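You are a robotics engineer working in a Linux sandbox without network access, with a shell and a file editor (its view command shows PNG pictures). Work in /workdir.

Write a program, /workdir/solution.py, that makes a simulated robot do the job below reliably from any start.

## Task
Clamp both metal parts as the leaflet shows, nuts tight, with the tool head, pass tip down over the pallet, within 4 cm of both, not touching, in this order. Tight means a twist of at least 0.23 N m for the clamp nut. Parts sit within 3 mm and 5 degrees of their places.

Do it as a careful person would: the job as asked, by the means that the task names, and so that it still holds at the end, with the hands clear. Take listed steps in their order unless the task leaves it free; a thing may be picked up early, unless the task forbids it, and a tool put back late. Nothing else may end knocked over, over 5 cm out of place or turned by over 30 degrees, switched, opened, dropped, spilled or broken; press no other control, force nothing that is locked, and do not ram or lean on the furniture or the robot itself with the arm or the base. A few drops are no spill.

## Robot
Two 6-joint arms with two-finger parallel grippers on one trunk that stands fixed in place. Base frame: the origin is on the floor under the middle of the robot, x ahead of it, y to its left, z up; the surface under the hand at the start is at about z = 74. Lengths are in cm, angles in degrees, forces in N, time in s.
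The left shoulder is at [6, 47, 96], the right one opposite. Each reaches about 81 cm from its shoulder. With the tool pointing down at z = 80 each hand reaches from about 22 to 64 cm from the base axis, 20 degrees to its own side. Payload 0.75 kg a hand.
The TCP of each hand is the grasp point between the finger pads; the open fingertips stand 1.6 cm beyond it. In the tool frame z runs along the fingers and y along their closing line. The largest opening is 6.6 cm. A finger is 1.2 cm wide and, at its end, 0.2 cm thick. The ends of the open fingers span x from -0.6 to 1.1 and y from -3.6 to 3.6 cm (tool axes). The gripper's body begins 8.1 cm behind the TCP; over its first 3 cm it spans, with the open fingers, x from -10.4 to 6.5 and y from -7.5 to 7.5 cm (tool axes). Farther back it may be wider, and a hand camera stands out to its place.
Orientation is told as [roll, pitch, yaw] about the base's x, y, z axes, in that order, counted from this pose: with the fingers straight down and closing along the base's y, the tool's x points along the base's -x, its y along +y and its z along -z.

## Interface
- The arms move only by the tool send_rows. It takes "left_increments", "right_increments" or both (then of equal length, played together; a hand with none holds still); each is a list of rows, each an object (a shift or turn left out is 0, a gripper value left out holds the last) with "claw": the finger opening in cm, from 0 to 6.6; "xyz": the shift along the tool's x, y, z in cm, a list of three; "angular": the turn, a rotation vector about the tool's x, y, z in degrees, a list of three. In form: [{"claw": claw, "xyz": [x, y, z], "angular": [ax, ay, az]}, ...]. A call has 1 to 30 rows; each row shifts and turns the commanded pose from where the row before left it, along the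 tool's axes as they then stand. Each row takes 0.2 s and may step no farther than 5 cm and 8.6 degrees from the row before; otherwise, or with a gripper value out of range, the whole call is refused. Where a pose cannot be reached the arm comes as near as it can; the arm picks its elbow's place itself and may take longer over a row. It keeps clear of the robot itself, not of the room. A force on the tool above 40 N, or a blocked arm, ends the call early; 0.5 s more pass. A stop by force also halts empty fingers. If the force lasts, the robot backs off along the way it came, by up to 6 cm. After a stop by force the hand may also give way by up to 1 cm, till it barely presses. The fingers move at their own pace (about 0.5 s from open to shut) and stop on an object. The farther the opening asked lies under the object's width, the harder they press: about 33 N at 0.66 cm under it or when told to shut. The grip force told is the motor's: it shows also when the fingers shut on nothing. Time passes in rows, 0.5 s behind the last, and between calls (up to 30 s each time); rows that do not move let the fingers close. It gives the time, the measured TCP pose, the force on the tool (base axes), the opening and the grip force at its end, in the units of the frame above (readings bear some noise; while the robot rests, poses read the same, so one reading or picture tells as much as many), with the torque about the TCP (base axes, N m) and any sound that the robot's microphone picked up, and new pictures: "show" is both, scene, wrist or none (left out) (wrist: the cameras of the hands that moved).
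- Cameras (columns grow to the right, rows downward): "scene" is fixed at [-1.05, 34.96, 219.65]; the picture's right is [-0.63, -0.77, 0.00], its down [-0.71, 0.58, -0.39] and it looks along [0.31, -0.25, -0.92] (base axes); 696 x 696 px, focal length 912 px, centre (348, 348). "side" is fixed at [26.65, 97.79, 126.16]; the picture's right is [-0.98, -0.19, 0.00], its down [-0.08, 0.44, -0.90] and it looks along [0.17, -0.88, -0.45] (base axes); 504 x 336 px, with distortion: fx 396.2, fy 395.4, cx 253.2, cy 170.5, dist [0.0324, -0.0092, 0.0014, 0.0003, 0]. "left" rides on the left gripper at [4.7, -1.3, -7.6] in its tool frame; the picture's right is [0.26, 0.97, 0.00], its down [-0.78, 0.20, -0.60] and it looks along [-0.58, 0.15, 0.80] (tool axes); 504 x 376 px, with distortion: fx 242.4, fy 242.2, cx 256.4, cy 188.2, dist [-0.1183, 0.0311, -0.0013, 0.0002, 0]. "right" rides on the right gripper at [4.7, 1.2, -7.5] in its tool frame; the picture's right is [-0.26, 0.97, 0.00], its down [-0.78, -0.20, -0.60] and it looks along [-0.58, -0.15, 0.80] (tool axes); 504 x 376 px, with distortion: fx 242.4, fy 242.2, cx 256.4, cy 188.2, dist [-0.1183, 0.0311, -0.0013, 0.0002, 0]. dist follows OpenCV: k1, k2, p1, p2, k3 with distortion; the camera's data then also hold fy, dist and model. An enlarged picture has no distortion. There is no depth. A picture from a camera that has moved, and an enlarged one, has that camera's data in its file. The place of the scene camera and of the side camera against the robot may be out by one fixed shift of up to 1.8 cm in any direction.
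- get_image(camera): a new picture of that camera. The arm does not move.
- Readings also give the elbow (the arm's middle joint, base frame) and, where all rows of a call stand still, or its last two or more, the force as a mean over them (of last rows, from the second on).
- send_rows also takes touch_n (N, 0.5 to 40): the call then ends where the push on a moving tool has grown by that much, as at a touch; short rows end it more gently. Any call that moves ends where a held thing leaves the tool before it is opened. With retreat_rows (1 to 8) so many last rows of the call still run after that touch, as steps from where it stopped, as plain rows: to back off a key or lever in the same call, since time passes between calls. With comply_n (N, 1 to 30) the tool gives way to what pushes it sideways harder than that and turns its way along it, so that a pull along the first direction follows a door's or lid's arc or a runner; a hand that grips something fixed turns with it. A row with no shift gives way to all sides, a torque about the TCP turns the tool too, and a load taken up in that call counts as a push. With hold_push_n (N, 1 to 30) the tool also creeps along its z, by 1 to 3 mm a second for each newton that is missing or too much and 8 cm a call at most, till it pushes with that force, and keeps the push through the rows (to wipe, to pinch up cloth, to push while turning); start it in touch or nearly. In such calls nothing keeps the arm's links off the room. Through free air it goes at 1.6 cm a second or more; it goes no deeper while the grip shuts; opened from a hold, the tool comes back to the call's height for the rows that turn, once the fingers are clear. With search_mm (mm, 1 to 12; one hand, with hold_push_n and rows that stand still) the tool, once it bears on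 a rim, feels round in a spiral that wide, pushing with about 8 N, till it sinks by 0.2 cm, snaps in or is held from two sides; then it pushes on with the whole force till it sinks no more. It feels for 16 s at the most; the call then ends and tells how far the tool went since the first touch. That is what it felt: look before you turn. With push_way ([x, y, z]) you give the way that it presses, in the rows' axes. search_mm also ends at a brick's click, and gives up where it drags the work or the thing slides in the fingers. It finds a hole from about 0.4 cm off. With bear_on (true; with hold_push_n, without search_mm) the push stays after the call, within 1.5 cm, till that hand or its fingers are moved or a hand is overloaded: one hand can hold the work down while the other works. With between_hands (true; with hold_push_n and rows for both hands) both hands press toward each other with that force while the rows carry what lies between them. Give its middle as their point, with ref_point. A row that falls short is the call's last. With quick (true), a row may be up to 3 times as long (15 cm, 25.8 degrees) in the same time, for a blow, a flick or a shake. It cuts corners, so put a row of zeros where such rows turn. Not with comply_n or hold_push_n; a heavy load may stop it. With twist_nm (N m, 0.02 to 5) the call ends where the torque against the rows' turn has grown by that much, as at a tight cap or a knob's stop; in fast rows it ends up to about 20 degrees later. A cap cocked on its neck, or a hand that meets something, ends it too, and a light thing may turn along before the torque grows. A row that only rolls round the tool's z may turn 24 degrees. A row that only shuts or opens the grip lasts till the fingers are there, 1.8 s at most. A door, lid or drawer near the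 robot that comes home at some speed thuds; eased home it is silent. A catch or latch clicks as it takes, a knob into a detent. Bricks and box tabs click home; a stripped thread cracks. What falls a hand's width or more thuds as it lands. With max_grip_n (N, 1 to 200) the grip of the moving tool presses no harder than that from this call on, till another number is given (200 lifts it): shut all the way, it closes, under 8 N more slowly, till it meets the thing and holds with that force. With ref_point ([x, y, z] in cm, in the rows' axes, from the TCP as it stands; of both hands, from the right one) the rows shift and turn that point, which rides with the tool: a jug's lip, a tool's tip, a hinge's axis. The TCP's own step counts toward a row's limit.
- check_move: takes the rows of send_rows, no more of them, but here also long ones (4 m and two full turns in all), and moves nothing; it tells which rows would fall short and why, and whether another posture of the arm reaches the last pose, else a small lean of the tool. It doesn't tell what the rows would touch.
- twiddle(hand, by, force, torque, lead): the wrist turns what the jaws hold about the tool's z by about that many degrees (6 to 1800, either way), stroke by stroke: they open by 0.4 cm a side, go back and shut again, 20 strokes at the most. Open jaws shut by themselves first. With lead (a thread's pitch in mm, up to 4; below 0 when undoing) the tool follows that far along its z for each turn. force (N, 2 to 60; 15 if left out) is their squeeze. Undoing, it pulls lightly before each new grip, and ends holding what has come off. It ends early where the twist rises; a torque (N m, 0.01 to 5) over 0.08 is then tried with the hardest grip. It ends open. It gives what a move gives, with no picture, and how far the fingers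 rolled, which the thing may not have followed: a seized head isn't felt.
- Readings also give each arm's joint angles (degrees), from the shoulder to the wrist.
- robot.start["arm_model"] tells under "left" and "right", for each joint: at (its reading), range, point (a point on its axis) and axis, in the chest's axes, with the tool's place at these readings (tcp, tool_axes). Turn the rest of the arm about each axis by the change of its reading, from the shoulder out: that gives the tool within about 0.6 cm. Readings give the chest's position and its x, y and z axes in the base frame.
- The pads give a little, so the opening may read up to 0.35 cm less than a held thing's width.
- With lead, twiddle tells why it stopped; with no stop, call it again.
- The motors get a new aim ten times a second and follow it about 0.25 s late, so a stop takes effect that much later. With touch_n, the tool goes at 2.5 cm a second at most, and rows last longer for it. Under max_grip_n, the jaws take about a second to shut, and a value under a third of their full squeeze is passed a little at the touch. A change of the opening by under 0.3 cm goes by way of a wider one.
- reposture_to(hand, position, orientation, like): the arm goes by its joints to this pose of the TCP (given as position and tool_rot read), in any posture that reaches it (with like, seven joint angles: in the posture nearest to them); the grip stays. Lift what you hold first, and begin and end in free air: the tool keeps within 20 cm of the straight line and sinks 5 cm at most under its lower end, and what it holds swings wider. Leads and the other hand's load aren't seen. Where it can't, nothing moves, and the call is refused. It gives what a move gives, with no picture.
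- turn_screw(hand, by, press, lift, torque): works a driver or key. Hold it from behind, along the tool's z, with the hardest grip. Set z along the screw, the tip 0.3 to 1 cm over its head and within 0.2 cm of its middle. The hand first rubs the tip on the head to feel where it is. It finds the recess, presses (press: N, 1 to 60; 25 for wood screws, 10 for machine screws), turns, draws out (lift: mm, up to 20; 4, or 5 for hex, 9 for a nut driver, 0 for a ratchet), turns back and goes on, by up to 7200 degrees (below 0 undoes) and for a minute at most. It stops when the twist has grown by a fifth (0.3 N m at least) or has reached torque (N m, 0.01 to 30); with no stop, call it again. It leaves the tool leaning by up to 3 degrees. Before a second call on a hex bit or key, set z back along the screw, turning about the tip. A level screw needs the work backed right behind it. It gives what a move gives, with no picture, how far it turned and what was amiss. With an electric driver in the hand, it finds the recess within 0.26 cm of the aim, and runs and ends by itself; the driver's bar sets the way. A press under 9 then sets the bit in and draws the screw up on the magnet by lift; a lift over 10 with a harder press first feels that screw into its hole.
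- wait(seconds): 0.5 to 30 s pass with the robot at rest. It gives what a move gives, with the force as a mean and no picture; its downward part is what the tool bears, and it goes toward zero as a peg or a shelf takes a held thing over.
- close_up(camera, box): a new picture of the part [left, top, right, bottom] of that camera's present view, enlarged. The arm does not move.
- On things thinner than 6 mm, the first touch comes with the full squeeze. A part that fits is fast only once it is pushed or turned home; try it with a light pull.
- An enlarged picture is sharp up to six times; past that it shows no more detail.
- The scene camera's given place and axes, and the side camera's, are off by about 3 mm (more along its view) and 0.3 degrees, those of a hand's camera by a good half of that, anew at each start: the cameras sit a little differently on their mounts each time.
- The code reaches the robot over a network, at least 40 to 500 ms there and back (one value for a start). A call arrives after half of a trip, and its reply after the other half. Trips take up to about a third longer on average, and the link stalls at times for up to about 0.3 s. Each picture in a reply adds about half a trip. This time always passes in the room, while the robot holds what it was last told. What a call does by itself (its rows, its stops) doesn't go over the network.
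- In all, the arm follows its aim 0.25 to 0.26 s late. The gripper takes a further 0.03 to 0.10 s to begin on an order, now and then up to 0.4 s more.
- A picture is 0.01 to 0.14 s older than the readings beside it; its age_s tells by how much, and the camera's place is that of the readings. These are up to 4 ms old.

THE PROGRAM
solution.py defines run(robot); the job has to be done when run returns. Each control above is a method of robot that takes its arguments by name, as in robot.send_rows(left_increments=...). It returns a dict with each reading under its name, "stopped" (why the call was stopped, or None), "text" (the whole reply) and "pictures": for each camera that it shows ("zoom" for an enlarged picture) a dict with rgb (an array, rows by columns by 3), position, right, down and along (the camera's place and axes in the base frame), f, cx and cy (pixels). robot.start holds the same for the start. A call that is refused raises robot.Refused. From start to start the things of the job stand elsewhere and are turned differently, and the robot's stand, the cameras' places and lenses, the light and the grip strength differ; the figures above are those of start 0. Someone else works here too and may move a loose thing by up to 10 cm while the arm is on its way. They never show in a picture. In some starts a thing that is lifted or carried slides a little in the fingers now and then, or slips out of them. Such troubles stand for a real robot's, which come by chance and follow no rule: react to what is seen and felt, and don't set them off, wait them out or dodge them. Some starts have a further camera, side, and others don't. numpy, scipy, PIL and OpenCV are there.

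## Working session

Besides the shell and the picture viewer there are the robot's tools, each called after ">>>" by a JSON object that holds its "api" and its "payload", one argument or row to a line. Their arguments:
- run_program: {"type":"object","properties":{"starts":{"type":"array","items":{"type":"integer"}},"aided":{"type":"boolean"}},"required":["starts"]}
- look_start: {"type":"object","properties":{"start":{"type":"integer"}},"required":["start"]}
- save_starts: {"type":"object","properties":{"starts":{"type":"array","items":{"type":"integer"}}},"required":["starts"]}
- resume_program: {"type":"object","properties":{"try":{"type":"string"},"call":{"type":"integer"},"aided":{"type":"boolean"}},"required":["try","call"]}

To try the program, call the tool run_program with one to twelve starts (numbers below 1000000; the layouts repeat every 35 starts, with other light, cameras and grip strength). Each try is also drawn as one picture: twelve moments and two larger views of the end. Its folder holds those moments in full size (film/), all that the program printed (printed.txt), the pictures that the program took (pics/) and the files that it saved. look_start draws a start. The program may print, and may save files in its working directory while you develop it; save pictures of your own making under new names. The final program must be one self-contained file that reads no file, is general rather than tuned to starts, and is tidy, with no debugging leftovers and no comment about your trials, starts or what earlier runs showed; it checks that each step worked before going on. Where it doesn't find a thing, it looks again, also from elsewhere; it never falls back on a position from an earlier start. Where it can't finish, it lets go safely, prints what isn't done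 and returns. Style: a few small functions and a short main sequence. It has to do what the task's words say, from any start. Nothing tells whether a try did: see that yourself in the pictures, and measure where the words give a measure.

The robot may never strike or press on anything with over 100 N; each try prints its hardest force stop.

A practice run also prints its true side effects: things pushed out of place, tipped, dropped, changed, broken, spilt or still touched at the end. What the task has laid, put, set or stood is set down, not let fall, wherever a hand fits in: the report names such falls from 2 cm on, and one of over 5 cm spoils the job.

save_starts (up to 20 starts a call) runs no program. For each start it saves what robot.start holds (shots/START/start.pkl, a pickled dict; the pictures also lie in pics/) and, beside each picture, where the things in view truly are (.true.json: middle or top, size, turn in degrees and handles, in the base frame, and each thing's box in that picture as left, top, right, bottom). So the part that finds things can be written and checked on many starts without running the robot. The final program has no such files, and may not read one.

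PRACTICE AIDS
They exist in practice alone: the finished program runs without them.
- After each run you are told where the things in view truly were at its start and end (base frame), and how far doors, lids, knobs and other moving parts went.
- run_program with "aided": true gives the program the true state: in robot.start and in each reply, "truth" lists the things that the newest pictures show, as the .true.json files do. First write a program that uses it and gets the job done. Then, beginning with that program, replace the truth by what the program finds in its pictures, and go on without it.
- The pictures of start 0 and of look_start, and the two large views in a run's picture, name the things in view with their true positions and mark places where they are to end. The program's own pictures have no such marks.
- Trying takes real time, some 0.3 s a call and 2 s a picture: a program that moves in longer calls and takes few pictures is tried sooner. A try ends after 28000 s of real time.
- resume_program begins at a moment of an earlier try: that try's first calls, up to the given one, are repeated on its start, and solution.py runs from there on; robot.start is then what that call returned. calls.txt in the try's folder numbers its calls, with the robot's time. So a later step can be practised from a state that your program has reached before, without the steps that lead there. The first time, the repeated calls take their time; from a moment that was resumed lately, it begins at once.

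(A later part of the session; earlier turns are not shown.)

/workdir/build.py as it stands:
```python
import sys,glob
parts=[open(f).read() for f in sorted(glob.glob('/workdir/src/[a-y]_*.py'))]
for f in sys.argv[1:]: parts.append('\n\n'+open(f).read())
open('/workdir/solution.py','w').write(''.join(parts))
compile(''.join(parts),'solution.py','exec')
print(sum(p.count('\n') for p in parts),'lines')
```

```bash
cd /workdir; python3 build.py exp/main.py; (QUICK=1 timeout 550 python3 mock.py 28 > /tmp/m28.out 2>&1 &) ; QUICK=1 timeout 550 python3 mock.py 26 > /tmp/m26.out 2>&1; sleep 20; tail -n 15 /tmp/m28.out /tmp/m26.out
```

```text
2618 lines
==> /tmp/m28.out <==
RAKE 516
RAKE 516
RAKE 518
RAKE 518
time 1414 [('dowel p', -2.8, 0.0, 1.6), ('dowel p', -8.8, -0.0, 1.6), ('tread i', -6.4, 0.0, 3.0), ('hub bla', 7.8, -0.1, 3.0), ('heel po', -16.7, -0.0, 1.8), ('heel po', 16.7, -0.0, 1.8), ('long st', 13.6, -0.0, 4.4), ('long st', -13.7, 0.0, 4.4), ('short s', 2.1, -0.0, 4.5), ('clamp n', -13.6, 0.1, 5.6), ('clamp n', 13.6, 0.2, 5.6), ('clamp n', 2.3, 0.1, 5.6), ('tool he', 34.7, 21.1, 0.6)]

==> /tmp/m26.out <==
time 1672 [('dowel p', -3.0, 0.2, 4.2), ('dowel p', -8.8, -0.0, 1.6), ('tread i', -5.9, 0.2, 3.0), ('hub bla', 7.9, 0.1, 3.0), ('heel po', 16.8, 0.2, 1.8), ('heel po', -16.7, -0.0, 1.8), ('long st', 13.7, -0.0, 4.6), ('long st', -13.7, -0.0, 4.5), ('short s', 2.1, 0.0, 4.5), ('clamp n', 2.0, 0.0, 5.6), ('clamp n', -13.7, -0.1, 5.6), ('clamp n', 13.6, -0.1, 5.6), ('tool he', -40.3, 4.0, 3.0)]
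```

```bash
cd /workdir; cat /tmp/m28.out | sort | uniq -c | head -20; grep -nE "TUG|tugged|DRAG|dragged|HIT|FAILED|DRAW|Trace|slip|UNSEEN|hidden" /tmp/mock28/log.txt /tmp/mock26/log.txt | cut -c1-220 | head -50
```

```text
      2 RAKE 516
      2 RAKE 518
      1 time 1414 [('dowel p', -2.8, 0.0, 1.6), ('dowel p', -8.8, -0.0, 1.6), ('tread i', -6.4, 0.0, 3.0), ('hub bla', 7.8, -0.1, 3.0), ('heel po', -16.7, -0.0, 1.8), ('heel po', 16.7, -0.0, 1.8), ('long st', 13.6, -0.0, 4.4), ('long st', -13.7, 0.0, 4.4), ('short s', 2.1, -0.0, 4.5), ('clamp n', -13.6, 0.1, 5.6), ('clamp n', 13.6, 0.2, 5.6), ('clamp n', 2.3, 0.1, 5.6), ('tool he', 34.7, 21.1, 0.6)]
/tmp/mock28/log.txt:362:[394 476s] TUG 6.06 long strap 4.72 [-3.11 -3.84  0.00] [ 0.00  0.00 30.00]
/tmp/mock28/log.txt:368:[406 520s] tugged 3.20 [ 0.10 -0.08 -0.17] [0.00 0.00 0.00]
/tmp/mock28/log.txt:644:[831 1213s] TUG 7.23
/tmp/mock28/log.txt:651:[841 1233s] DRAW IN [ 19.19  61.28  45.12 -19.64  38.16  19.41] [  0   0  -5   0  80 120] 1.18 1.00
/tmp/mock26/log.txt:110:[153 248s] DRAG 67.60 [-3.55  0.63  0.00] left 30.00
/tmp/mock26/log.txt:113:[162 275s] dragged 0.52 [-3.54  0.63 -0.02] [0.00 0.00 0.00]
/tmp/mock26/log.txt:492:[571 833s] UNSEEN wide
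/tmp/mock26/log.txt:697:[946 1468s] TUG 3.42 tool head 3.57 [-1.83 -2.98  0.00] [0.00 0.00 0.00]
/tmp/mock26/log.txt:702:[958 1499s] tugged 2.48 [0.07 0.04 0.03] [0.00 0.00 0.00]
/tmp/mock26/log.txt:760:[1032 1598s] DRAW IN [ -38.66   47.17   60.35  -63.87   34.23 -107.77] [ 0  0 -5 20 70 40] 1.13 0.97
```

```bash
cd /workdir; cat src/k_handle.py
```

```text
# ---------------------------------------------------------------- taking and leaving things

def look_at(bench, arm, thing, margin):
    """A picture of a thing, which knows what else stands in it."""
    return arm.look(frame(thing.middle, max(thing.kind.radius, 2.5) + margin), bench.blockers(-0.2, thing))


def fit_thing(kind, place, view, off, tilt):
    """Fit a thing that may be this far from a pose, and tilted by so much."""
    found = fit_roughly_known(kind.shape, place, view, [off, off, 0.3, tilt, tilt, 8],
                              off * view.f / length(apply(place, kind.middle) - view.eye), WIDE_REACHES)
    note('thing', kind.name, found.support, found.count, spot(found.place) - spot(place), turn_of(found.place @ inverse(place)), view=view, items=[(kind.shape, found.place)])
    return found


def shows_crease(view, place):
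    """Whether the picture has a step of tone where the bevel begins on a strap in this pose."""
    points = apply(place, stack(np.linspace(1.0, 2.2, 25)[:, None], np.linspace(-0.9, 0.9, 13)[None], 1.2))
    seen = view.sees(points.reshape(-1, 3)).reshape(25, 13).all(0)
    tones = view.sample(view.tones, view.project(points))[:, seen]
    steps = tones[4:] - tones[:-4]
    return seen.sum() > 4 and length(np.median(steps[4:-4] - (steps[:-8] + steps[8:]) / 2, 1)).max() > 0.06


def tell_face(view, strap):
    """Take a strap that lies flat to be face up if its bevel shows or has shown, and else to be on its back."""
    kind = strap.kind
    face_up = strap.place if strap.place[2, 2] > 0 else strap.place @ kind.over
    strap.bevel_seen |= shows_crease(view, face_up) or shows_crease(view, face_up @ kind.end_for_end)
    strap.place = face_up if strap.bevel_seen else face_up @ kind.over
    note('FACE', strap.bevel_seen)


def recognise(bench, arm, thing):
    """Make sure from close by that the thing is there and rests as it was taken to, and correct its pose."""
    view = look_at(bench, arm, thing, 1.6)
    thing.looks += 1
    fits = [fit_thing(thing.kind, place, view, 1.6, 4) for place in thing.kind.twins(thing.place)]
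    found = max(fits, key=lambda found: found.support + 0.03 * thing.looks * (found is fits[0]))
    if found.support < 0.62 and thing.kind is not TOOL:
        rival = identify(bench, view, np.array([*thing.middle[:2], bench.floor.level(thing.middle)]))
        mine = likeness(view, unexplained(bench, view), thing.kind, found)
        note('rival', mine, *((rival.kind.name, rival.likeness, rival.middle - thing.middle, rival.place[2, 2]) if rival else ()))
        if rival and rival.likeness > mine + 0.12 and overlap(rival, thing):
            bench.things[bench.things.index(thing)] = rival
            return False
    if found.support < 0.33:
        raise Failed(f'the {thing.kind.name} is not where it was')
    before, thing.place = thing.place, found.place
    if isinstance(thing.kind, Strap) and thing.kind in bench.fallen and abs(thing.place[2, 2]) > 0.8:
        tell_face(view, thing)
    return length(thing.middle - apply(before, thing.kind.middle)) < 1.2 and turn_between(before, thing.place) < 12


def holds(arm, thing):
    return thing.grip is not None and abs(arm.width - thing.width) < 0.45 and arm.squeeze > 8


def sight_held(bench, arm, thing):
    """Look at the thing in the hand, and correct its pose there if it has clearly slid or swung."""
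    if not holds(arm, thing):
        raise Failed(f'the {thing.kind.name} slipped out')
    shape, grip = thing.kind.shape, thing.grip
    middle = apply(arm.tool @ grip, thing.kind.middle)
    view = arm.look(frame(middle, max(thing.kind.radius, 2.5) + 0.5), [(PALLET, bench.pallet, -0.1)]).within(arm.tool)
    stayed = fit(shape, grip, [view], [0.1, 0.04, 0.1, 0.3, 0.5, 0.3], PINCH)
    slides = shift(*np.mgrid[-0.9:1:0.15, :1, -0.9:1:0.15].reshape(3, -1))
    starts = [best_move(shape, about(PINCH, stack(0, 0, 0, 0, tilt, 0)) @ grip, view, slides) for tilt in range(-36, 37, 6)]
    starts = [grip] + [place for _, place in sorted(starts, key=lambda start: -start[0])[:4]]

    def merit(found):
        change = 0.003 * turn_between(found.place, grip) + 0.08 * length(apply(found.place @ inverse(grip), PINCH) - PINCH)
        return found.support * min(1, found.count / max(stayed.count, 1)) ** 0.5 - change - 0.04 * (found is not stayed)

    found = max([stayed] + [fit(shape, start, [view], [0.3, 0.08, 0.25, 1, 6, 1], PINCH, WIDE_REACHES) for start in starts],
                key=merit)
    note('held', thing.kind.name, found.support, stayed.support, found.count, apply(found.place @ inverse(grip), PINCH) - PINCH, turn_of(found.place @ inverse(grip)), '' if found is stayed else 'LOOSE', view=view, items=[(shape, found.place)])
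    if found.support > 0.35:
        thing.grip = found.place


def squared(kind, grip):
    """The pose in the hand after the closing fingers have turned the thing square and centred it."""
    if kind.round:
        now = axis(grip, 2)
        wanted = unit(now * (1, 0, 1))
    else:
        now = axis(grip, 1 + np.abs(grip[1, 1:3]).argmax())
        wanted = np.array([0, np.sign(now[1]), 0])
    grip = about(PINCH, np.r_[0, 0, 0, np.degrees(np.cross(now, wanted))]) @ grip
    return shift(y=-apply(grip, kind.middle)[1]) @ grip


def opening_for(relief, tool, width):
    """The opening with the most room round a thing that keeps the fingers off its neighbours."""
    openings = np.minimum(width + np.array([1.8, 1.4, 1.0, 0.6]), OPEN)
    room = np.array([relief.clearance(tool, opening) for opening in openings])
    return openings[np.argmax(room >= min(0, room.max() - 0.1))]


def moved_along(tool, motion):
    """The tool's pose with its pinch moved along with a thing, and turned with it about the upright only."""
    pinch = apply(tool, PINCH)
    return about(pinch, np.r_[apply(motion, pinch) - pinch, 0, 0, turn_of(motion)[2]]) @ tool


def reach_for(bench, thing, move):
    """Set the open fingers down by the thing. False if it turns out to need another plan."""
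    arm, planned = move.arm, inverse(thing.place)
    opening = opening_for(bench.relief(thing), move.tool, move.width)
    take_turn(bench, arm)
    travel(arm, backed_off(move.tool, 5.5), bench.relief(), claw=OPEN)
    if not recognise(bench, arm, thing):
        return False
    glide(arm, backed_off(moved_along(move.tool, thing.place @ planned), 2.5), claw=opening)
    found = fit_thing(thing.kind, thing.place, look_at(bench, arm, thing, 0.5), 0.5, 2)
    if found.support < 0.3:
        raise Failed(f'the {thing.kind.name} is not where it was')
    thing.place = found.place
    if settle(arm, moved_along(move.tool, thing.place @ planned), PINCH) > 0.45:
        raise Failed(f'the hand does not get at the {thing.kind.name}')
    return True


def pick(bench, thing, move):
    """Take the thing up, with the fingers set down by it, and learn how it lies in the hand."""
    arm, opening = move.arm, move.arm.width
    grip = squared(thing.kind, inverse(arm.tool) @ thing.place)
    arm.grip(0)
    note('gripped', arm.width, move.width, arm.reply[arm.side + '_finger_force'])
    if not move.width - 0.55 < arm.width < move.width + 0.35:
        arm.grip(opening)
        raise Failed(f'the fingers missed the {thing.kind.name}')
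    bench.homes.setdefault(thing.kind, thing.place)
    thing.source, thing.place, thing.grip, thing.width = thing.place, None, grip, arm.width
    arm.weight = thing.kind.weight
    glide(arm, shift(z=3.6) @ arm.tool)
    sight_held(bench, arm, thing)


def holding_costs(bench, arm, thing, goal, relief):
    """The cost of holding the thing at the goal as it lies in the hand, for each of its symmetries."""
    tools = np.array(goal.places)[:, None] @ thing.kind.symmetries @ inverse(thing.grip)
    limits = goal.headroom, goal.most_lean + 12, goal.most_slope + 12, goal.easy_slope
    widths = np.full(len(thing.kind.symmetries), thing.width)
    return np.max([tool_costs(arm, thing.kind, shift(z=0.2) @ row, widths, relief, *limits) for row in tools], 0)


def carry_over(bench, arm, thing, goal, height):
    """Carry the held thing to this height over the goal, turned in the way that suits the arm best."""
    for _ in range(3):
        costs = holding_costs(bench, arm, thing, goal, bench.relief())
        if not np.isfinite(costs.min()):
            raise Failed(f'the {thing.kind.name} lies badly in the hand')
        grip = thing.grip = thing.grip @ inverse(thing.kind.symmetries[costs.argmin()])
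        travel(arm, shift(z=height) @ goal.places[0] @ inverse(grip), bench.relief(), apply(grip, thing.kind.points))
        sight_held(bench, arm, thing)
        if turn_between(grip, thing.grip) < 5:
            return


def hover(bench, arm, thing, place, gap):
    """Bring the held thing to this height over a pose close by, and see how it lies in the hand."""
    tool = shift(z=0.2) @ place @ inverse(thing.grip)
    if not np.isfinite(tool_costs(arm, thing.kind, tool[None], np.array([thing.width]), bench.relief(), gap, 90)[0]):
        raise Failed(f'the {thing.kind.name} has slid too far in the hand')
    glide(arm, shift(z=gap) @ place @ inverse(thing.grip))
    sight_held(bench, arm, thing)


def lower(arm, thing, place, entry, floor, offsets=()):
    """Ease the held thing down to a pose, kept over its middle, till it bears lightly on something.

    entry is the height at which it meets its hole or pin, and floor the one that it goes no lower than. Where it
    is held up, it feels for the way on at the offsets.
    """
    offset, offsets, waits = np.zeros(2), list(offsets), 0
    for _ in range(60):
        point = spot(arm.tool @ thing.grip)
        *miss, height = point - spot(place)
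        note('  low', point - spot(place), arm.push())
        if arm.push() > 0.8:
            if height < 0.35 or not offsets:
                return
            offset, step = offsets.pop(0), 0
        elif (0.05 < height - entry < 0.45 or height < floor + 0.25) and length(miss - offset) > 0.06 and waits < 3:
            step, waits = 0, waits + 1
        elif height < floor:
            return
        else:
            step, waits = np.clip(min(abs(height - entry), height - floor) - 0.2, 0.2, 0.45), max(waits - 2, 0)
        if arm.nudge(shift(*offset, height - step) @ place @ inverse(thing.grip), point):
            return


def let_go(bench, arm, thing, place):
    """Ease the pressure, open the fingers and draw them off."""
    thing.place, thing.grip = place, None
    if arm.push() > 0.4:
        arm.relax()
    arm.grip(opening_for(bench.relief(thing), arm.tool, arm.width + 0.2))
    rise(arm, 4)


def put_down(bench, arm, thing, place):
    carry_over(bench, arm, thing, Goal([place]), 3)
    hover(bench, arm, thing, place, 1)
    lower(arm, thing, place, -2, -0.7)
    reached = arm.tool @ thing.grip
    if reached[2, 3] > place[2, 3] + 1.5:
        rise(arm, 2)
        raise Failed(f'the {thing.kind.name} does not get down')
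    note('down', spot(reached) - spot(place), turn_of(reached @ inverse(place)))
    let_go(bench, arm, thing, shift(z=place[2, 3] - reached[2, 3]) @ reached)
    if isinstance(thing.kind, Strap) and 0.2 < place[2, 2] < 0.8:
        seek_anew(bench, thing, thing.middle)
    else:
        recognise(bench, arm, thing)
    return True


def set_aside(bench, arm, thing, *liked):
    """Put the held thing down: in one of the liked poses if the arm can do that, or else on a free spot."""
    relief, liked = bench.relief(), [*liked, thing.source]
    places = liked + [place for middle in (spot(arm.tool)[:2], (36, 22 * arm.sign))
                      for place in stopovers(bench, thing.kind, relief, thing.kind.rests[:2], middle, 5)]
    costs = np.array([holding_costs(bench, arm, thing, Goal([place]), relief).min() + 4 * (abs(place[2, 2]) < 0.8)
                      for place in places])
    costs[:len(liked)] -= 3 * np.arange(len(liked), 0, -1)
    for k in np.argsort(costs)[:3]:
        try:
            return put_down(bench, arm, thing, places[k])
        except Failed as trouble:
            note('TROUBLE aside', trouble)
            if not holds(arm, thing):
                raise
    unload(bench, arm, thing)
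    raise Failed(f'the {thing.kind.name} could not be set down as it should rest')


def unload(bench, arm, thing):
    """Feel down to a free spot with the held thing as it hangs, and let go of it there."""
    points = apply(thing.grip, thing.kind.points)
    point = free_spots(bench, bench.relief(), 2, (36, 22 * arm.sign), 1)[0]
    travel(arm, stance(arm, point + (points[:, 2].max() + 3) * UP), bench.relief(), points)
    place = shift(z=-3) @ arm.tool @ thing.grip
    lower(arm, thing, place, -4, -3)
    let_go(bench, arm, thing, place)


# ---------------------------------------------------------------- fitting things to the pallet

FEELING = 0.22 * np.array([(-1, 0), (-0.5, 0.87), (0.5, 0.87), (1, 0), (0.5, -0.87), (-0.5, -0.87), (-1, 0), (0, 0)])


def line_up(bench, arm, thing, place, gap):
    """Bring the held thing to this height over a pose in the pallet's frame, and see where both truly are."""
    hover(bench, arm, thing, bench.pallet @ place, gap)
    near = frame(spot(bench.pallet @ place), 5.5 + thing.kind.radius)
    if not (sight_pallet(bench, arm, thing, near) or sight_pallet(bench, arm, thing)):
        note('UNSEEN')
    note('lined', spot(arm.tool @ thing.grip) - spot(bench.pallet @ place), turn_of(arm.tool @ thing.grip @ inverse(bench.pallet @ place)))


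def sight_seated(bench, arm, thing, seat):
    """Fit the thing in or just over its seat."""
    sight_pallet(bench, arm, points=frame(thing.middle, 9)) or sight_pallet(bench, arm)
    thing.place = bench.pallet @ seat.place
    view = look_at(bench, arm, thing, 1.0)
    return max((fit_thing(thing.kind, shift(z=z) @ thing.place, view, 0.4, 2) for z in (0, seat.entry / 2, seat.entry)),
               key=lambda found: found.support - 0.05 * distance(found.place, thing.place))


def is_seated(bench, arm, thing, seat):
    """Whether the thing shows in its seat, from here or else from two other sides."""
    for twist in (60, -60, None):
        found = sight_seated(bench, arm, thing, seat)
        off = inverse(thing.place) @ found.place
        turned = length(turn_of(off)[:2] if thing.kind.round else turn_of(off))
        note('SEATED', thing.kind.name, found.support, apply(off, thing.kind.middle) - thing.kind.middle, turn_of(off))
        if found.support > 0.33 and length(apply(off, thing.kind.middle) - thing.kind.middle) < 0.5 and turned < 6:
            return True
        if twist is not None:
            go_and_view(bench, arm, thing.middle, 18, twist)
    if found.support < 0.45:
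        raise Failed(f'the {thing.kind.name} is not in its place')
    thing.place = found.place
    return False


def fit_in(bench, arm, thing, seat):
    """Set the held thing into its seat. A strap is not pressed down, as it would slide along its slot."""
    slotted = isinstance(thing.kind, Strap)
    for _ in range(4):
        carry_over(bench, arm, thing, seat_goal(bench, seat), seat.entry + 3)
        watch_pallet(bench, arm, thing)
        for gap in (1.6, 0.8):
            line_up(bench, arm, thing, seat.place, seat.entry + gap)
        place, outward = bench.pallet @ seat.place, turn(z=heading(spot(arm.tool) - arm.shoulder))[:2, :2]
        lower(arm, thing, place, seat.entry, 0.25 if slotted else -0.9, FEELING @ outward.T)
        sight_held(bench, arm, thing)
        tool, height = arm.tool, (arm.tool @ thing.grip)[2, 3] - place[2, 3]
        note('LOWERED', thing.kind.name, spot(arm.tool @ thing.grip) - spot(place), turn_of(arm.tool @ thing.grip @ inverse(place)), arm.reply[arm.side + '_wrist_force'])
        if height < (0.55 if slotted else seat.entry - 0.45):
            let_go(bench, arm, thing, place)
            thing.fitted = is_seated(bench, arm, thing, seat)
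            if thing.fitted and slotted:
                centre_strap(bench, arm, thing, seat, shift(z=-height) @ tool)
            return thing.fitted
        note('MISSED')
        glide(arm, shift(z=seat.entry + 2 - height) @ tool)
    raise Failed(f'the {thing.kind.name} does not go in')


def centre_strap(bench, arm, strap, seat, tool):
    """Take a strap anew with the tool in this pose, and shift it till the stud is in the middle of its slot."""
    for _ in range(4):
        found = sight_seated(bench, arm, strap, seat)
        off = spot(inverse(strap.place) @ found.place)[0]
        note('CENTRE', off)
        if abs(off) < 0.18:
            return
        travel(arm, backed_off(tool, 3), bench.relief(), claw=opening_for(bench.relief(strap), tool, strap.width))
        if settle(arm, tool, PINCH) < 0.45:
            arm.grip(0)
            goal = pose(-off * axis(strap.place, 0)) @ arm.tool
            for _ in range(4):
                arm.nudge(goal, apply(arm.tool, PINCH))
                if length((apply(arm.tool, PINCH) - apply(goal, PINCH))[:2]) < 0.06:
                    break
        let_go(bench, arm, strap, strap.place)
    print(f'A {strap.kind.name} may lie off the middle of its slot.')


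# ---------------------------------------------------------------- tightening and the tool's pass

NUT_OPENING = 4.2
SNUG, TIGHT = 0.15, 0.27
PADS = np.array([0.25, 0.0, 1.6])


def upright_pose(bench, point):
    """The arm, and its tool's pose, that points most nearly straight down with the fingertips at a point."""
    leans = np.arange(0, 45, 1.5)
    tips = point + np.outer(0.02 * leans, UP)
    choices = []
    for arm in bench.arms:
        tools = stance(arm, tips, leans) @ pose(-PADS)
        costs = np.maximum(strain(arm, tools), strain(arm, shift(z=3) @ tools)) + leans / 3
        choices.append((costs.min(), arm, tools[costs.argmin()]))
    return min(choices, key=lambda choice: choice[0])[1:]


def take_nut(arm, tool, twist):
    """Take hold of a nut with the last joint at this angle. A hand that has crept off is first set over it anew."""
    if length(apply(arm.tool, (0, 0, 1.6)) - apply(tool, (0, 0, 1.6))) > 0.5:
        arm.roll(0, claw=NUT_OPENING)
        glide(arm, backed_off(tool, 2))
        if settle(arm, tool, PADS) > 0.55:
            raise Failed('the hand does not get at a clamp nut')
        arm.relax()
    arm.roll(twist, claw=NUT_OPENING)
    arm.grip(0)
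    if not 2.2 < arm.width < 3.3:
        raise Failed('the fingers missed a clamp nut')


def turn_nut(arm, twist, step, **options):
    """Turn the held nut till the last joint is at this angle. True if the call's own limit of torque ended that."""
    before = arm.joints(arm.read)[5]
    stopped = arm.roll(twist, step, **options)
    note('stroke', arm.joints(arm.read)[5] - before, arm.twisting(), arm.width, spot(arm.tool), arm.squeeze, arm.reply[arm.side + '_wrist_force'], stopped and stopped[30:70])
    if stopped and 'torque' not in stopped:
        raise Failed('the hand is stopped at a clamp nut')
    return bool(stopped)


def run_down(arm, tool):
    """Turn a nut stroke by stroke till it is snug, and then bit by bit as hard as the grip allows, or amply hard.

    A leaning hand makes shorter strokes. Tells the twist that it has held against, as a mean over three steps.
    """
    half = np.interp(angle(axis(tool, 2), -UP), (15, 20, 30), (60, 43, 28))
    best, tries = 0, 0
    for _ in range(int(1700 / half)):
        take_nut(arm, tool, -half)
        if turn_nut(arm, half, 11, twist_nm=SNUG) or arm.twisting() > SNUG + 0.1:
            take_nut(arm, tool, -30)
            torques = [0, 0]
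            for twist in range(-25, 21, 5):
                turn_nut(arm, twist, 2)
                torques.append(arm.twisting())
                best = max(best, np.mean(torques[-3:]))
                if best > np.clip(0.0135 * arm.squeeze, TIGHT + 0.02, 0.36):
                    return best
            tries += best > TIGHT
            if tries == 2:
                break
    return best


def sight_nut(bench, arm, nut):
    """See how far down its stud a nut is."""
    sight_pallet(bench, arm, points=frame(nut.middle, 9)) or sight_pallet(bench, arm)
    down = shift(z=TABLE + THREAD_END - nut.place[2, 3]) @ nut.place
    view = look_at(bench, arm, nut, 0.8)
    found = max((fit(NUT.shape, shift(z=z) @ down, [view], [0.07, 0.07, 0.3, 0.3, 0.3, 1]) for z in (0, 0.25, 0.5, 0.75)),
                key=lambda found: found.support)
    note('NUT', found.support, spot(found.place) - spot(down), view=view, items=[(NUT.shape, found.place)])
    if found.support > 0.3:
        nut.place = shift(z=np.clip(found.place[2, 3] - down[2, 3], 0, THREAD_START - THREAD_END)) @ down


def tighten(bench, nut):
    """Turn a nut down till it both feels tight and shows at the end of its way."""
    for _ in range(4):
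        arm, tool = upright_pose(bench, stack(*spot(nut.place)[:2], TABLE + THREAD_END + 1.15))
        note('turning', arm.side, angle(axis(tool, 2), -UP), arm.joints(arm.misreading.reading(tool)), spot(tool))
        grasp, twist = inverse(bench.pallet) @ tool, 0
        take_turn(bench, arm)
        try:
            travel(arm, backed_off(tool, 4), bench.relief(), claw=NUT_OPENING)
            watch_pallet(bench, arm)
            glide(arm, backed_off(bench.pallet @ grasp, 2.5))
            sight_pallet(bench, arm, points=frame(nut.middle, 8))
            twist = run_down(arm, bench.pallet @ grasp)
            note('TWIST', twist)
        except Failed as trouble:
            note('TROUBLE', trouble)
        arm.roll(0, claw=NUT_OPENING)
        rise(arm, 2.5)
        rise(arm, 2, OPEN)
        sight_nut(bench, arm, nut)
        down = nut.place[2, 3] < TABLE + THREAD_END + 0.3
        if down and twist > TIGHT:
            return
    if not down:
        raise Failed('a clamp nut does not run down')
    print('A clamp nut is down, but it did not feel tight.')


def pass_over(bench, arm, tool):
    """Pass the held tool head, tip down, just over both metal parts, a little higher over the nut between them."""
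    places = sorted(PASS, key=lambda place: length(spot(bench.pallet @ place) - arm.shoulder))
    carry_over(bench, arm, tool, pass_goal(bench, places), 4)
    watch_pallet(bench, arm, tool)
    for place in places:
        for gap in (2.5, 1.0):
            line_up(bench, arm, tool, place, gap)
        lower(arm, tool, bench.pallet @ place, -2, 0.2)
        sight_held(bench, arm, tool)
        tip = inverse(bench.pallet) @ arm.tool @ tool.grip
        note('TIP', spot(tip) - spot(place), angle(axis(tip, 2), UP))
        if distance(tip, place) > 0.8 or angle(axis(tip, 2), UP) > 10:
            raise Failed('the tool head did not get over a part')
        hover(bench, arm, tool, bench.pallet @ place, 2.5)
    return True
```

```bash
cd /workdir; sed -n '1,125p' /tmp/mock26/log.txt | grep -vE "  low|nudge|settle" | cut -c1-190 | head -90; echo ----; sed -n '640,680p' /tmp/mock28/log.txt | cut -c1-190
```

```text
[6 9s] pallet left 0.78 659 [ 0.62 -0.37  0.30] [-2.74  3.17 -0.39] #1
[10 25s] pallet left 0.80 684 [ 0.21 -0.08  0.11] [-0.31 -0.20  0.15] #2
[13 39s] pallet left 0.75 305 [0.15 0.02 0.05] [-0.20 -0.43  0.09] #3
[15 42s] pallet left 0.80 593 [ 0.06  0.11 -0.10] [0.06 0.02 0.31] #4
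[17 44s] pallet left 0.79 356 [ 0.11 -0.10 -0.00] [-0.05  0.10 -0.05] #5
[21 53s] pallet right 0.74 557 [-2.20  1.27  0.03] [ 2.98  5.62 -2.33] #6
[23 57s] pallet right 0.76 613 [ 0.17 -0.00 -0.16] [ 0.25 -0.73 -0.14] #7
[27 73s] pallet right 0.84 278 [-0.03 -0.05  0.04] [-0.20 -0.40 -0.09] #8
[29 79s] pallet right 0.77 627 [-0.10  0.06 -0.08] [0.15 0.55 0.03] #9
[31 81s] pallet right 0.82 330 [ 0.13  0.02 -0.02] [ 0.02 -0.07 -0.05] #10
[31 81s] SAVED
[31 81s] PLAN dowel pin [47.16 24.56 75.30] 1.00 5.24 left 0.00 [31.50  0.00 74.00]
[34 90s] thing dowel pin 0.89 108 [0.20 0.07 0.69] [-0.27  0.27 -0.01] #11
[36 91s] thing dowel pin 0.88 108 [ 0.03  0.00 -0.05] [ 0.09 -0.01 -0.00] #12
[40 97s] gripped 0.96 1.20 33.00
[42 99s] held dowel pin 0.77 0.77 59 [-0.01  0.00  0.02] [ 0.31  0.06 -0.00]  #13
[44 103s] held dowel pin 0.78 0.78 59 [-0.01  0.00  0.02] [-0.09 -0.00  0.00]  #14
[46 105s] held dowel pin 0.78 0.78 59 [ 0.00  0.00 -0.00] [ 0.03  0.02 -0.00]  #15
[51 110s] down [-0.04 -0.02 -0.15] [ 0.05  0.16 -0.00]
[55 114s] thing dowel pin 0.87 109 [-0.03  0.01 -0.11] [ 0.04 -0.16 -0.00] #16
[55 114s] PLAN dowel pin [31.44 -0.01 75.30] 1.00 2.24 right 30.05 None
[58 125s] thing dowel pin 0.86 105 [ 0.19 -0.53 -0.11] [-0.75  0.02  0.01] #17
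[60 128s] thing dowel pin 0.82 106 [ 0.02  0.03 -0.06] [-0.07 -0.06  0.01] #18
[64 133s] gripped 0.96 1.20 33.00
[66 135s] held dowel pin 0.75 0.75 51 [-0.01 -0.01  0.04] [-0.00 -0.23 -0.00]  #19
[69 146s] held dowel pin 0.76 0.76 52 [-0.01 -0.00  0.01] [0.05 0.25 0.03]  #20
[70 146s] pallet right 0.70 365 [-0.02  0.06 -0.03] [-0.00  0.28  0.33] #21
[72 148s] held dowel pin 0.76 0.76 52 [-0.00 -0.00  0.01] [ 0.03 -0.06  0.02]  #22
[73 148s] pallet right 0.69 128 [-0.00  0.00 -0.03] [0.11 0.20 0.01] #23
[73 148s] lined [-0.01  0.01  3.03] [ 0.03 -0.09  0.01]
[75 150s] held dowel pin 0.69 0.69 53 [-0.01 -0.00  0.03] [ 0.14 -0.48  0.09]  #24
[76 150s] pallet right 0.68 127 [-0.01  0.00  0.01] [0.13 0.01 0.03] #25
[76 150s] lined [-0.02  0.01  2.18] [ 0.06  0.50 -0.00]
[87 160s] held dowel pin 0.76 0.76 39 [-0.01 -0.00  0.04] [-0.08  1.37 -0.04]  #26
[87 160s] LOWERED dowel pin [ 0.06  0.01 -0.12] [-0.02 -0.69  0.07] [0.00 0.00 0.00]
[91 164s] pallet right 0.78 227 [-0.01  0.01  0.03] [-0.02  0.10  0.01] #27
[92 164s] thing dowel pin 0.69 77 [ 0.01 -0.06 -0.03] [-0.96  0.07  0.73] #28
[92 164s] thing dowel pin 0.63 86 [-0.05 -0.05  0.03] [ 2.12 -0.33  0.04] #29
[92 164s] thing dowel pin 0.62 89 [-0.01 -0.03 -0.52] [ 2.98 -1.80  0.08] #30
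[92 164s] SEATED dowel pin 0.69 [-0.04 -0.01 -0.03] [0.12 0.96 0.73]
[92 164s] SAVED
[92 164s] PLAN dowel pin [48.02 20.17 74.60] 1.00 8.34 left 0.00 [29.65  5.87 74.60]
[96 177s] thing dowel pin 0.82 110 [ 0.26  0.05 -0.09] [-0.91 -0.01  0.13] #31
[98 179s] thing dowel pin 0.85 108 [ 0.01  0.01 -0.06] [ 0.38  0.03 -0.06] #32
[102 184s] gripped 0.94 1.20 33.00
[104 186s] held dowel pin 0.79 0.79 79 [-0.00 -0.00  0.03] [ 0.00 -0.35 -0.08]  #33
[106 193s] held dowel pin 0.76 0.76 79 [-0.01  0.00  0.02] [-0.00 -0.06  0.02]  #34
[108 195s] held dowel pin 0.76 0.76 79 [-0.00  0.00  0.00] [-0.00 -0.04 -0.02]  #35
[113 200s] down [-0.01  0.03 -0.13] [-0.00  0.15  0.01]
[117 204s] thing dowel pin 0.83 110 [-0.03  0.01 -0.08] [ 0.41  0.24 -0.02] #36
[117 204s] PLAN dowel pin [28.95  7.03 74.61] 1.00 5.20 right 45.54 None
[120 215s] thing dowel pin 0.81 109 [-0.07 -0.60 -0.17] [-0.73 -0.68 -0.17] #37
[122 217s] thing dowel pin 0.76 108 [ 0.04  0.03 -0.01] [ 0.04  0.02 -0.03] #38
[126 222s] gripped 0.94 1.20 33.00
[128 225s] held dowel pin 0.66 0.66 42 [-0.03 -0.01  0.06] [ 0.10 -0.03  0.10]  #39
[130 230s] held dowel pin 0.79 0.79 41 [-0.01 -0.00  0.01] [-0.16  0.27 -0.15]  #40
[131 230s] pallet right 0.74 414 [-0.07  0.05 -0.02] [0.00 0.15 0.14] #41
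[133 232s] held dowel pin 0.75 0.75 42 [ 0.01  0.00 -0.02] [-0.02  0.08 -0.02]  #42
[134 232s] pallet right 0.65 89 [-0.02 -0.01  0.03] [0.14 0.25 0.23] #43
[134 232s] lined [-0.03 -0.01  2.98] [-0.01 -0.27 -0.08]
[136 234s] held dowel pin 0.75 0.75 41 [-0.01 -0.01  0.03] [-0.03 -0.05 -0.03]  #44
[137 234s] pallet right 0.70 90 [-0.01 -0.03  0.01] [0.14 0.00 0.17] #45
[137 234s] lined [0.03 0.03 2.21] [-0.12 -0.01 -0.04]
[148 244s] held dowel pin 0.72 0.72 28 [-0.00 -0.00  0.01] [-0.05  0.27 -0.04]  #46
[148 244s] LOWERED dowel pin [-0.14 -0.15 -0.15] [-0.08 -0.02  0.10] [0.00 0.00 0.00]
[152 248s] pallet right 0.70 209 [-0.01  0.03  0.01] [ 0.11  0.10 -0.11] #47
[153 248s] thing dowel pin 0.75 73 [-0.22 -0.25 -0.01] [-1.40  1.00  0.01] #48
[153 248s] thing dowel pin 0.75 73 [-0.22 -0.26 -0.70] [-1.43  1.04 -0.28] #49
[153 248s] thing dowel pin 0.76 74 [-0.23 -0.25 -1.38] [-1.34  1.04 -0.03] #50
[153 248s] SEATED dowel pin 0.76 [-0.21  0.21  0.01] [ 1.10  1.28 -0.03]
[153 248s] SAVED
[153 248s] DRAG 67.60 [-3.55  0.63  0.00] left 30.00
[157 264s] pallet left 0.80 321 [-0.11 -0.02 -0.08] [-0.05  0.01  0.05] #51
[162 275s] dragged 0.52 [-3.54  0.63 -0.02] [0.00 0.00 0.00]
[166 280s] pallet left 0.76 417 [-0.04  0.01 -0.04] [ 0.07 -0.20  0.09] #52
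[166 280s] PALLET MOVED 0.32 0.39
[166 280s] PLAN tread insert [48.65 33.28 75.85] 1.00 10.53 left 0.00 [32.00  2.50 74.00]
[168 283s] thing tread insert 0.38 259 [ 0.32 -0.44 -0.01] [-0.68  0.28  0.06] #53
[168 283s] rival 0.21
[170 286s] thing tread insert 0.40 245 [0.26 0.08 0.21] [ 0.63 -0.05  0.16] #54
[174 290s] gripped 5.18 5.40 33.00
[176 293s] held tread insert 0.32 0.32 203 [ 0.01  0.00 -0.42] [-0.04 -0.24  0.13]  #55
[178 297s] held tread insert 0.31 0.31 203 [ 0.00  0.00 -0.43] [-0.06 -0.32  0.12]  #56
[180 299s] held tread insert 0.31 0.31 203 [ 0.00  0.00 -0.43] [-0.06 -0.29  0.13]  #57
----
[826 1209s] TWIST 0.40
[830 1213s] pallet right 0.93 161 [ 0.03  0.01 -0.00] [-0.01  0.03 -0.08] #264
[831 1213s] NUT 0.65 [ 0.16  0.08 -0.05] #265
[831 1213s] SAVED
[831 1213s] TUG 7.23
[831 1213s] PLAN tool head [ 72.50 -28.53  76.04] 1.00 21.98 right 41.00 [ 31.00 -11.80  76.30]
[833 1220s] thing tool head 0.73 133 [-0.18 -0.20 -0.20] [ 0.11 -0.35  0.16] #266
[835 1222s] thing tool head 0.71 158 [-0.01 -0.02 -0.02] [-0.00  0.03  0.13] #267
[838 1229s] settled [-0.01  0.00 -0.00] [ 0.03 -0.16  0.03] 
[839 1231s] gripped 4.36 4.60 33.00
[841 1233s] held tool head 0.68 0.68 153 [-0.04  0.01  0.05] [0.08 0.45 0.14]  #268
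[841 1233s] DRAW IN [ 19.19  61.28  45.12 -19.64  38.16  19.41] [  0   0  -5   0  80 120] 1.18 1.00
[849 1278s] held tool head 0.65 0.65 153 [0.00 0.00 0.00] [-0.01  0.05 -0.01]  #269
[851 1280s] held tool head 0.65 0.65 153 [-0.00  0.00 -0.00] [-0.00  0.00 -0.01]  #270
[851 1280s]   low [-0.00 -0.00  0.99] 0.00
[852 1281s]   low [-0.00 -0.00  0.55] 0.00
[853 1282s]   low [-0.02 -0.00  0.09] -0.00
[854 1283s]   low [-0.01 -0.02 -0.02] 0.32
[855 1284s]   low [-0.04 -0.06 -0.02] 0.76
[856 1285s]   low [-0.09 -0.14 -0.04] 1.17
[856 1285s] down [-0.09 -0.14 -0.04] [ 0.11 -0.17 -0.08]
[860 1289s] thing tool head 0.73 160 [ 0.02 -0.04 -0.06] [ 0.48 -0.00  0.14] #271
[860 1289s] PLAN tool head [30.92 -4.69 76.26] 1.00 5.20 left 29.40 None
[863 1300s] thing tool head 0.74 181 [-0.08  0.10  0.22] [-1.24 -0.01 -0.37] #272
[865 1302s] thing tool head 0.79 169 [ 0.01 -0.00 -0.03] [ 0.10  0.00 -0.06] #273
[868 1306s] settled [-0.01  0.00  0.01] [-0.05  0.01 -0.02] 
[869 1307s] gripped 4.36 4.60 33.00
[871 1309s] held tool head 0.72 0.72 134 [-0.02  0.00  0.02] [-0.03  0.49 -0.06]  #274
[874 1317s] held tool head 0.78 0.78 135 [ 0.01  0.00 -0.00] [-0.06  0.15 -0.11]  #275
[875 1317s] pallet left 0.96 84 [-0.21  0.05 -0.39] [-0.06 -1.13 -0.44] #276
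[877 1319s] held tool head 0.79 0.79 135 [-0.00  0.00 -0.00] [-0.00 -0.02 -0.01]  #277
[878 1319s] pallet left 0.98 73 [-0.03  0.03 -0.23] [ 0.28 -0.33 -0.08] #278
[878 1319s] lined [-0.01 -0.01  2.58] [ 0.01 -0.04  0.04]
[880 1321s] held tool head 0.79 0.79 135 [ 0.00 -0.00  0.00] [0.00 0.01 0.00]  #279
[881 1321s] pallet left 0.97 68 [-0.11  0.03 -0.33] [-0.06  0.00 -0.05] #280
[881 1321s] lined [ 0.03 -0.00  1.05] [0.03 0.15 0.05]
[881 1321s]   low [ 0.03 -0.00  1.05] 0.00
[882 1322s]   low [0.00 0.00 0.59] 0.01
[883 1323s]   low [0.00 0.01 0.39] 0.00
[884 1324s]   low [-0.01 -0.01  0.19] 0.00
[885 1324s] held tool head 0.76 0.76 135 [-0.00 -0.00 -0.00] [0.00 0.01 0.01]  #281
```

```bash
cd /workdir; cat src/l_room.py src/m_job.py
```

```text
# ---------------------------------------------------------------- drawing things to where a hand gets at them

TOOL_ENDS = Kind(TOOL.name, TOOL.shape, SPINS, (), [(shift(z=6.6), 2.5, 0.6), (shift(z=11.3), 2.7, 0.6)], ANY_LEAN)
RAKES = {kind: [Kind(kind.name, kind.shape, np.eye(4)[None], (), [(shift(kind.middle[0], y, 0.5) @ turn(z=90), 1.4, 0)],
                     UPRIGHT) for y in (-3.1, 3.1)] for kind in (LONG, SHORT)}


def is_raked(thing):
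    """Whether the thing is drawn with both fingertips behind it, and not pinched between them."""
    return thing.kind in RAKES and thing.place[2, 2] > 0.8


def tugs(bench, thing):
    """The moves that draw a thing a little along the ground, straight or in a curve."""
    relief = bench.relief(thing)
    for handle in RAKES[thing.kind] if is_raked(thing) else [TOOL_ENDS if thing.kind is TOOL else thing.kind]:
        move = cheapest(bench, handle, *taking_costs(bench, Thing(handle, thing.place), relief))
        ahead = unit((thing.middle - apply(move.tool, PINCH)) * (1, 1, 0))
        if is_raked(thing):
            strokes = [np.r_[way * ahead, 0, 0, yaw] for way in (3.5, 5, 6.5) for yaw in range(-60, 61, 30)]
        else:
            strokes = [np.r_[apply(turn(z=yaw), 3.5 * ahead), 0, 0, 0] for yaw in range(0, 360, 45)]
        for stroke in strokes if np.isfinite(move.cost) else ():
            motions = np.array([np.linalg.matrix_power(about(thing.middle, stroke / 8), k) for k in range(1, 9)])
            swept = apply(motions @ thing.place, thing.kind.points)
            if min(relief.over(swept, relief.sure).min(), relief.over(swept[3:], relief.height).min()) > -0.3:
                costs = tool_costs(move.arm, handle, motions[3::4] @ move.tool, np.full(2, move.width), relief)
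                yield replace(move, cost=max(move.cost, *costs), motions=motions)


def plan_tug(bench, thing):
    """The thing, or a neighbour, with the tug after which the thing is much easier to take; None if there is none."""
    def hardness():
        return min(taking_costs(bench, thing, bench.relief(thing))[0].min(), 60)

    least, best = hardness() - 5, None
    for moved in bench.loose() if least > 7 else ():
        place = moved.place
        near = length(moved.middle - thing.middle) < moved.kind.radius + thing.kind.radius + 2
        if near and (moved is not thing or is_raked(thing) or thing.kind is TOOL):
            for move in list(tugs(bench, moved)):
                moved.place = move.motions[-1] @ place
                cost, moved.place = hardness() + move.cost / 2, place
                if cost < least:
                    least, best = cost, (moved, move)
    note('TUG', least, *((best[0].kind.name, best[1].cost, apply(best[1].motions[-1], best[0].middle) - best[0].middle, turn_of(best[1].motions[-1])) if best else ())) if least > 7 or best else None
    return best


def tug(bench, thing, move):
    """Draw the thing along, with the fingers set down by it, and find it anew."""
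    arm, opening = move.arm, move.arm.width
    if not is_raked(thing):
        arm.grip(0)
    arm.follow(arm.misreading.reading(move.motions @ arm.tool))
    note('tugged', arm.width, spot(arm.tool) - spot(move.motions[-1] @ move.tool), arm.reply[arm.side + '_wrist_force'])
    arm.grip(opening)
    rise(arm, 4)
    seek_anew(bench, thing, apply(move.motions[-1], thing.middle))


def remoteness(bench, pallet):
    """How far the farthest of the studs and parts is from the nearer shoulder, with the pallet in this pose."""
    points = apply(pallet, stack([*STUDS, INSERT_MIDDLE, HUB_PIN], 0, 0))
    return np.max(np.min([length((points - arm.shoulder)[:, :2]) for arm in bench.arms], 0) + (0, 0, 0, 1, 0))


def draw_pallet_in(bench):
    """Draw a pallet that stands at the end of the arms' reach a little nearer, by its middle stud."""
    if remoteness(bench, bench.pallet) < 65:
        return
    others = Relief(bench.fixtures[1:] + [(thing.kind.shape, thing.place) for thing in bench.loose()])
    outline, shares = apply(bench.pallet, PALLET.points) * (1, 1, 0) + TABLE * UP, np.linspace(0.4, 1, 5)[:, None, None]
    ways = [apply(turn(z=yaw), (-way, 0, 0)) for way in (3.6, 2.4) for yaw in range(-40, 41, 10)]
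    way = min(ways, key=lambda way: remoteness(bench, pose(way) @ bench.pallet)
              + 3 * (others.over(outline + shares * way, others.height).min() < -0.2))
    arm, tool = upright_pose(bench, apply(bench.pallet, (STUDS[1], 0, STUD_TOP - 2.2)))
    grasp = inverse(bench.pallet) @ tool
    note('DRAG', remoteness(bench, bench.pallet), way, arm.side, angle(axis(tool, 2), -UP))
    take_turn(bench, arm)
    travel(arm, backed_off(tool, 5), bench.relief(), claw=3.5)
    watch_pallet(bench, arm)
    settle(arm, bench.pallet @ grasp, PADS)
    arm.grip(0)
    start = arm.tool
    for _ in range(4):
        if arm.width > 0.3 and length((spot(start) + way - spot(arm.tool))[:2]) > 0.4:
            arm.follow(line(arm.read, arm.misreading.reading(pose(way) @ start), 0.4))
            note('dragged', arm.width, spot(arm.tool) - spot(start), arm.reply[arm.side + '_wrist_force'])
    bench.move_pallet(pose(spot(arm.tool) - spot(start)) @ bench.pallet)
    arm.grip(3.5)
    arm.aim = arm.aim_to_stay()
    rise(arm, 5)
    go_and_view(bench, arm, apply(bench.pallet, (0, 0, DECK)), 28)
    sight_pallet(bench, arm, moved=True)


# ---------------------------------------------------------------- the job

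def lacking(bench, kind):
    return sum(thing.kind is kind for thing in bench.things) < STOCK[kind]


def seek_anew(bench, thing, point):
    """Strike off a thing that has gone, and look for it round a point."""
    kind = thing.kind
    bench.things = [other for other in bench.things if other is not thing]
    if thing.source is not None:
        bench.fallen.add(kind)
    for x, y, twist in ((0, 0, None), (0, 11, None), (0, -11, None), (10, 0, 60), (-10, 0, -60)):
        if lacking(bench, kind):
            scan_about(bench, point + (x, y, 0), twist)
    for x in sorted((-14, -5, 5, 14), key=lambda x: length(apply(bench.pallet, (x, 0, 0)) - point)):
        if lacking(bench, kind) and length((apply(bench.pallet, (x, 0, 0)) - point)[:2]) < 25:
            scan_deck(bench, kind, x)


def choose(bench, kind, goal):
    """The thing of this kind that is easiest to bring to the goal, with its first move."""
    for offset, twist in ((0, None), (7, -50), (-5, 70)):
        if not bench.loose(kind):
            survey(bench, offset, twist)
    wanted = STOCK[kind] - sum(thing.kind is kind and thing.fitted for thing in bench.things)
    things = sorted(bench.loose(kind), key=lambda thing: -thing.likeness)[:wanted]
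    if not things:
        raise Failed(f'no {kind.name} is to be found')
    return min(((thing, plan_move(bench, thing, goal)) for thing in things), key=lambda choice: choice[1].cost)


def recover(bench, arm, thing, *liked):
    """Put the thing down if it is still held, or else find it anew."""
    if holds(arm, thing):
        try:
            return set_aside(bench, arm, thing, *liked)
        except Failed:
            if holds(arm, thing):
                raise
    seek_anew(bench, thing, spot(arm.tool) if thing.place is None else thing.middle)


def deliver(bench, kind, goal, finish):
    """Bring a thing of this kind to the goal, by stopovers where one grasp won't do, and finish with it there."""
    for _ in range(16):
        thing, move = choose(bench, kind, goal)
        thing, move = plan_tug(bench, thing) or (thing, move)
        note('PLAN', thing.kind.name, thing.middle, thing.likeness, move.cost, move.arm.side, angle(axis(move.tool, 2), -UP), None if move.stopover is None else spot(move.stopover))
        try:
            if not np.isfinite(move.cost):
                raise Failed(f'no hand gets at the {kind.name}')
            if not reach_for(bench, thing, move):
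                continue
            if move.motions is not None:
                tug(bench, thing, move)
                continue
            pick(bench, thing, move)
            if move.stopover is not None:
                put_down(bench, move.arm, thing, move.stopover)
            elif finish(bench, move.arm, thing):
                return move.arm, thing
        except Failed as trouble:
            note('TROUBLE', trouble)
            if thing.fitted:
                return move.arm, thing
            bench.misses.append(move.tool)
            recover(bench, move.arm, thing)
    raise Failed(f'the {kind.name} could not be brought to its place')


def fill(bench, seat):
    if seat.kind is INSERT:
        draw_pallet_in(bench)
    _, thing = deliver(bench, seat.kind, seat_goal(bench, seat), functools.partial(fit_in, seat=seat))
    if seat.kind is NUT:
        tighten(bench, thing)


def pass_tool(bench):
    recover(bench, *deliver(bench, TOOL, pass_goal(bench), pass_over), bench.homes[TOOL])


def return_tool(bench):
    """Bring the tool head back to where it lay, unless it is there or that takes awkward moves."""
    goal = Goal([bench.homes[TOOL]])
    tool, move = choose(bench, TOOL, goal)
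    note('HOME', spot(tool.place) - spot(goal.places[0]), angle(axis(tool.place, 2), axis(goal.places[0], 2)), move.cost)
    if distance(tool.place, goal.places[0]) > 3 or angle(axis(tool.place, 2), axis(goal.places[0], 2)) > 18:
        if move.cost > 35:
            raise Failed('no hand gets back to where the tool head lay')
        deliver(bench, TOOL, goal, functools.partial(put_down, place=goal.places[0]))


def take_stock(bench):
    learn_bench(bench)
    survey(bench, hasty=True)
    if any(lacking(bench, kind) for kind in STOCK):
        survey(bench, 7, -50)
    note('STOCK', *(f'{t.kind.name}{t.middle.round(1)}/{angle(axis(t.place, 2), UP):.0f}/{t.likeness:.2f}' for t in bench.things))


def withdraw(bench):
    """Set down what a hand still holds, and take both hands away."""
    for arm in sorted(bench.arms, key=lambda arm: arm.tool[1, 3] * arm.sign):
        try:
            for thing in bench.things:
                if holds(arm, thing):
                    unload(bench, arm, thing)
            park(bench, arm)
        except (Failed, arm.robot.Refused) as trouble:
            print(f'The {arm.side} hand is not withdrawn: {trouble}.')
```

```bash
cd /workdir; (QUICK=1 timeout 550 python3 mock.py 24 > /tmp/m24.out 2>&1 &) ; QUICK=1 timeout 550 python3 mock.py 20 > /tmp/m20.out 2>&1; sleep 25; tail -n 3 /tmp/m24.out /tmp/m20.out; grep -nE "TUG|tugged|DRAG|dragged|HIT|FAILED|DRAW|Trace|TROUBLE|hidden" /tmp/mock24/log.txt /tmp/mock20/log.txt | cut -c1-220 | head -40
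```

```text
==> /tmp/m24.out <==
time 1350 [('dowel p', -8.8, 0.0, 1.6), ('dowel p', -2.8, 0.0, 1.6), ('tread i', -5.8, -0.1, 3.0), ('hub bla', 7.9, -0.1, 3.0), ('heel po', -16.7, -0.0, 1.8), ('heel po', 16.7, 0.0, 1.8), ('long st', -13.7, -0.0, 4.5), ('long st', 13.7, 0.0, 4.5), ('short s', 2.1, 0.0, 4.5), ('clamp n', 13.6, 0.1, 5.6), ('clamp n', -13.7, -0.2, 5.6), ('clamp n', 2.0, 0.0, 5.6), ('tool he', 16.5, -10.4, 2.3)]

==> /tmp/m20.out <==
time 1192 [('dowel p', -8.8, -0.0, 1.6), ('dowel p', -2.8, -0.0, 1.6), ('tread i', -6.0, 0.0, 3.0), ('hub bla', 7.9, 0.0, 3.0), ('heel po', -16.6, 0.0, 1.8), ('heel po', 16.7, 0.0, 1.8), ('long st', -13.7, 0.0, 4.5), ('long st', 13.7, 0.0, 4.5), ('short s', 2.1, 0.1, 4.5), ('clamp n', -13.6, 0.1, 5.6), ('clamp n', 2.2, 0.0, 5.6), ('clamp n', 13.6, 0.1, 5.6), ('tool he', 33.7, 0.1, 1.6)]
/tmp/mock24/log.txt:84:[109 177s] DRAG 65.76 [-2.76  2.31  0.00] right 6.00
/tmp/mock24/log.txt:87:[120 213s] dragged 0.52 [-2.76  2.31 -0.03] [0.00 0.00 0.00]
/tmp/mock24/log.txt:439:[506 702s] pallet hidden 0.75 57 #196
/tmp/mock20/log.txt:54:[78 105s] pallet hidden 0.90 22 #31
/tmp/mock20/log.txt:58:[82 107s] pallet hidden 0.00 0 #34
/tmp/mock20/log.txt:564:[741 1041s] TUG 1.82 tool head 1.68 [-3.04  1.74  0.00] [0.00 0.00 0.00]
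/tmp/mock20/log.txt:569:[750 1053s] tugged 2.44 [-0.05  0.12 -0.14] [0.00 0.00 0.00]
```

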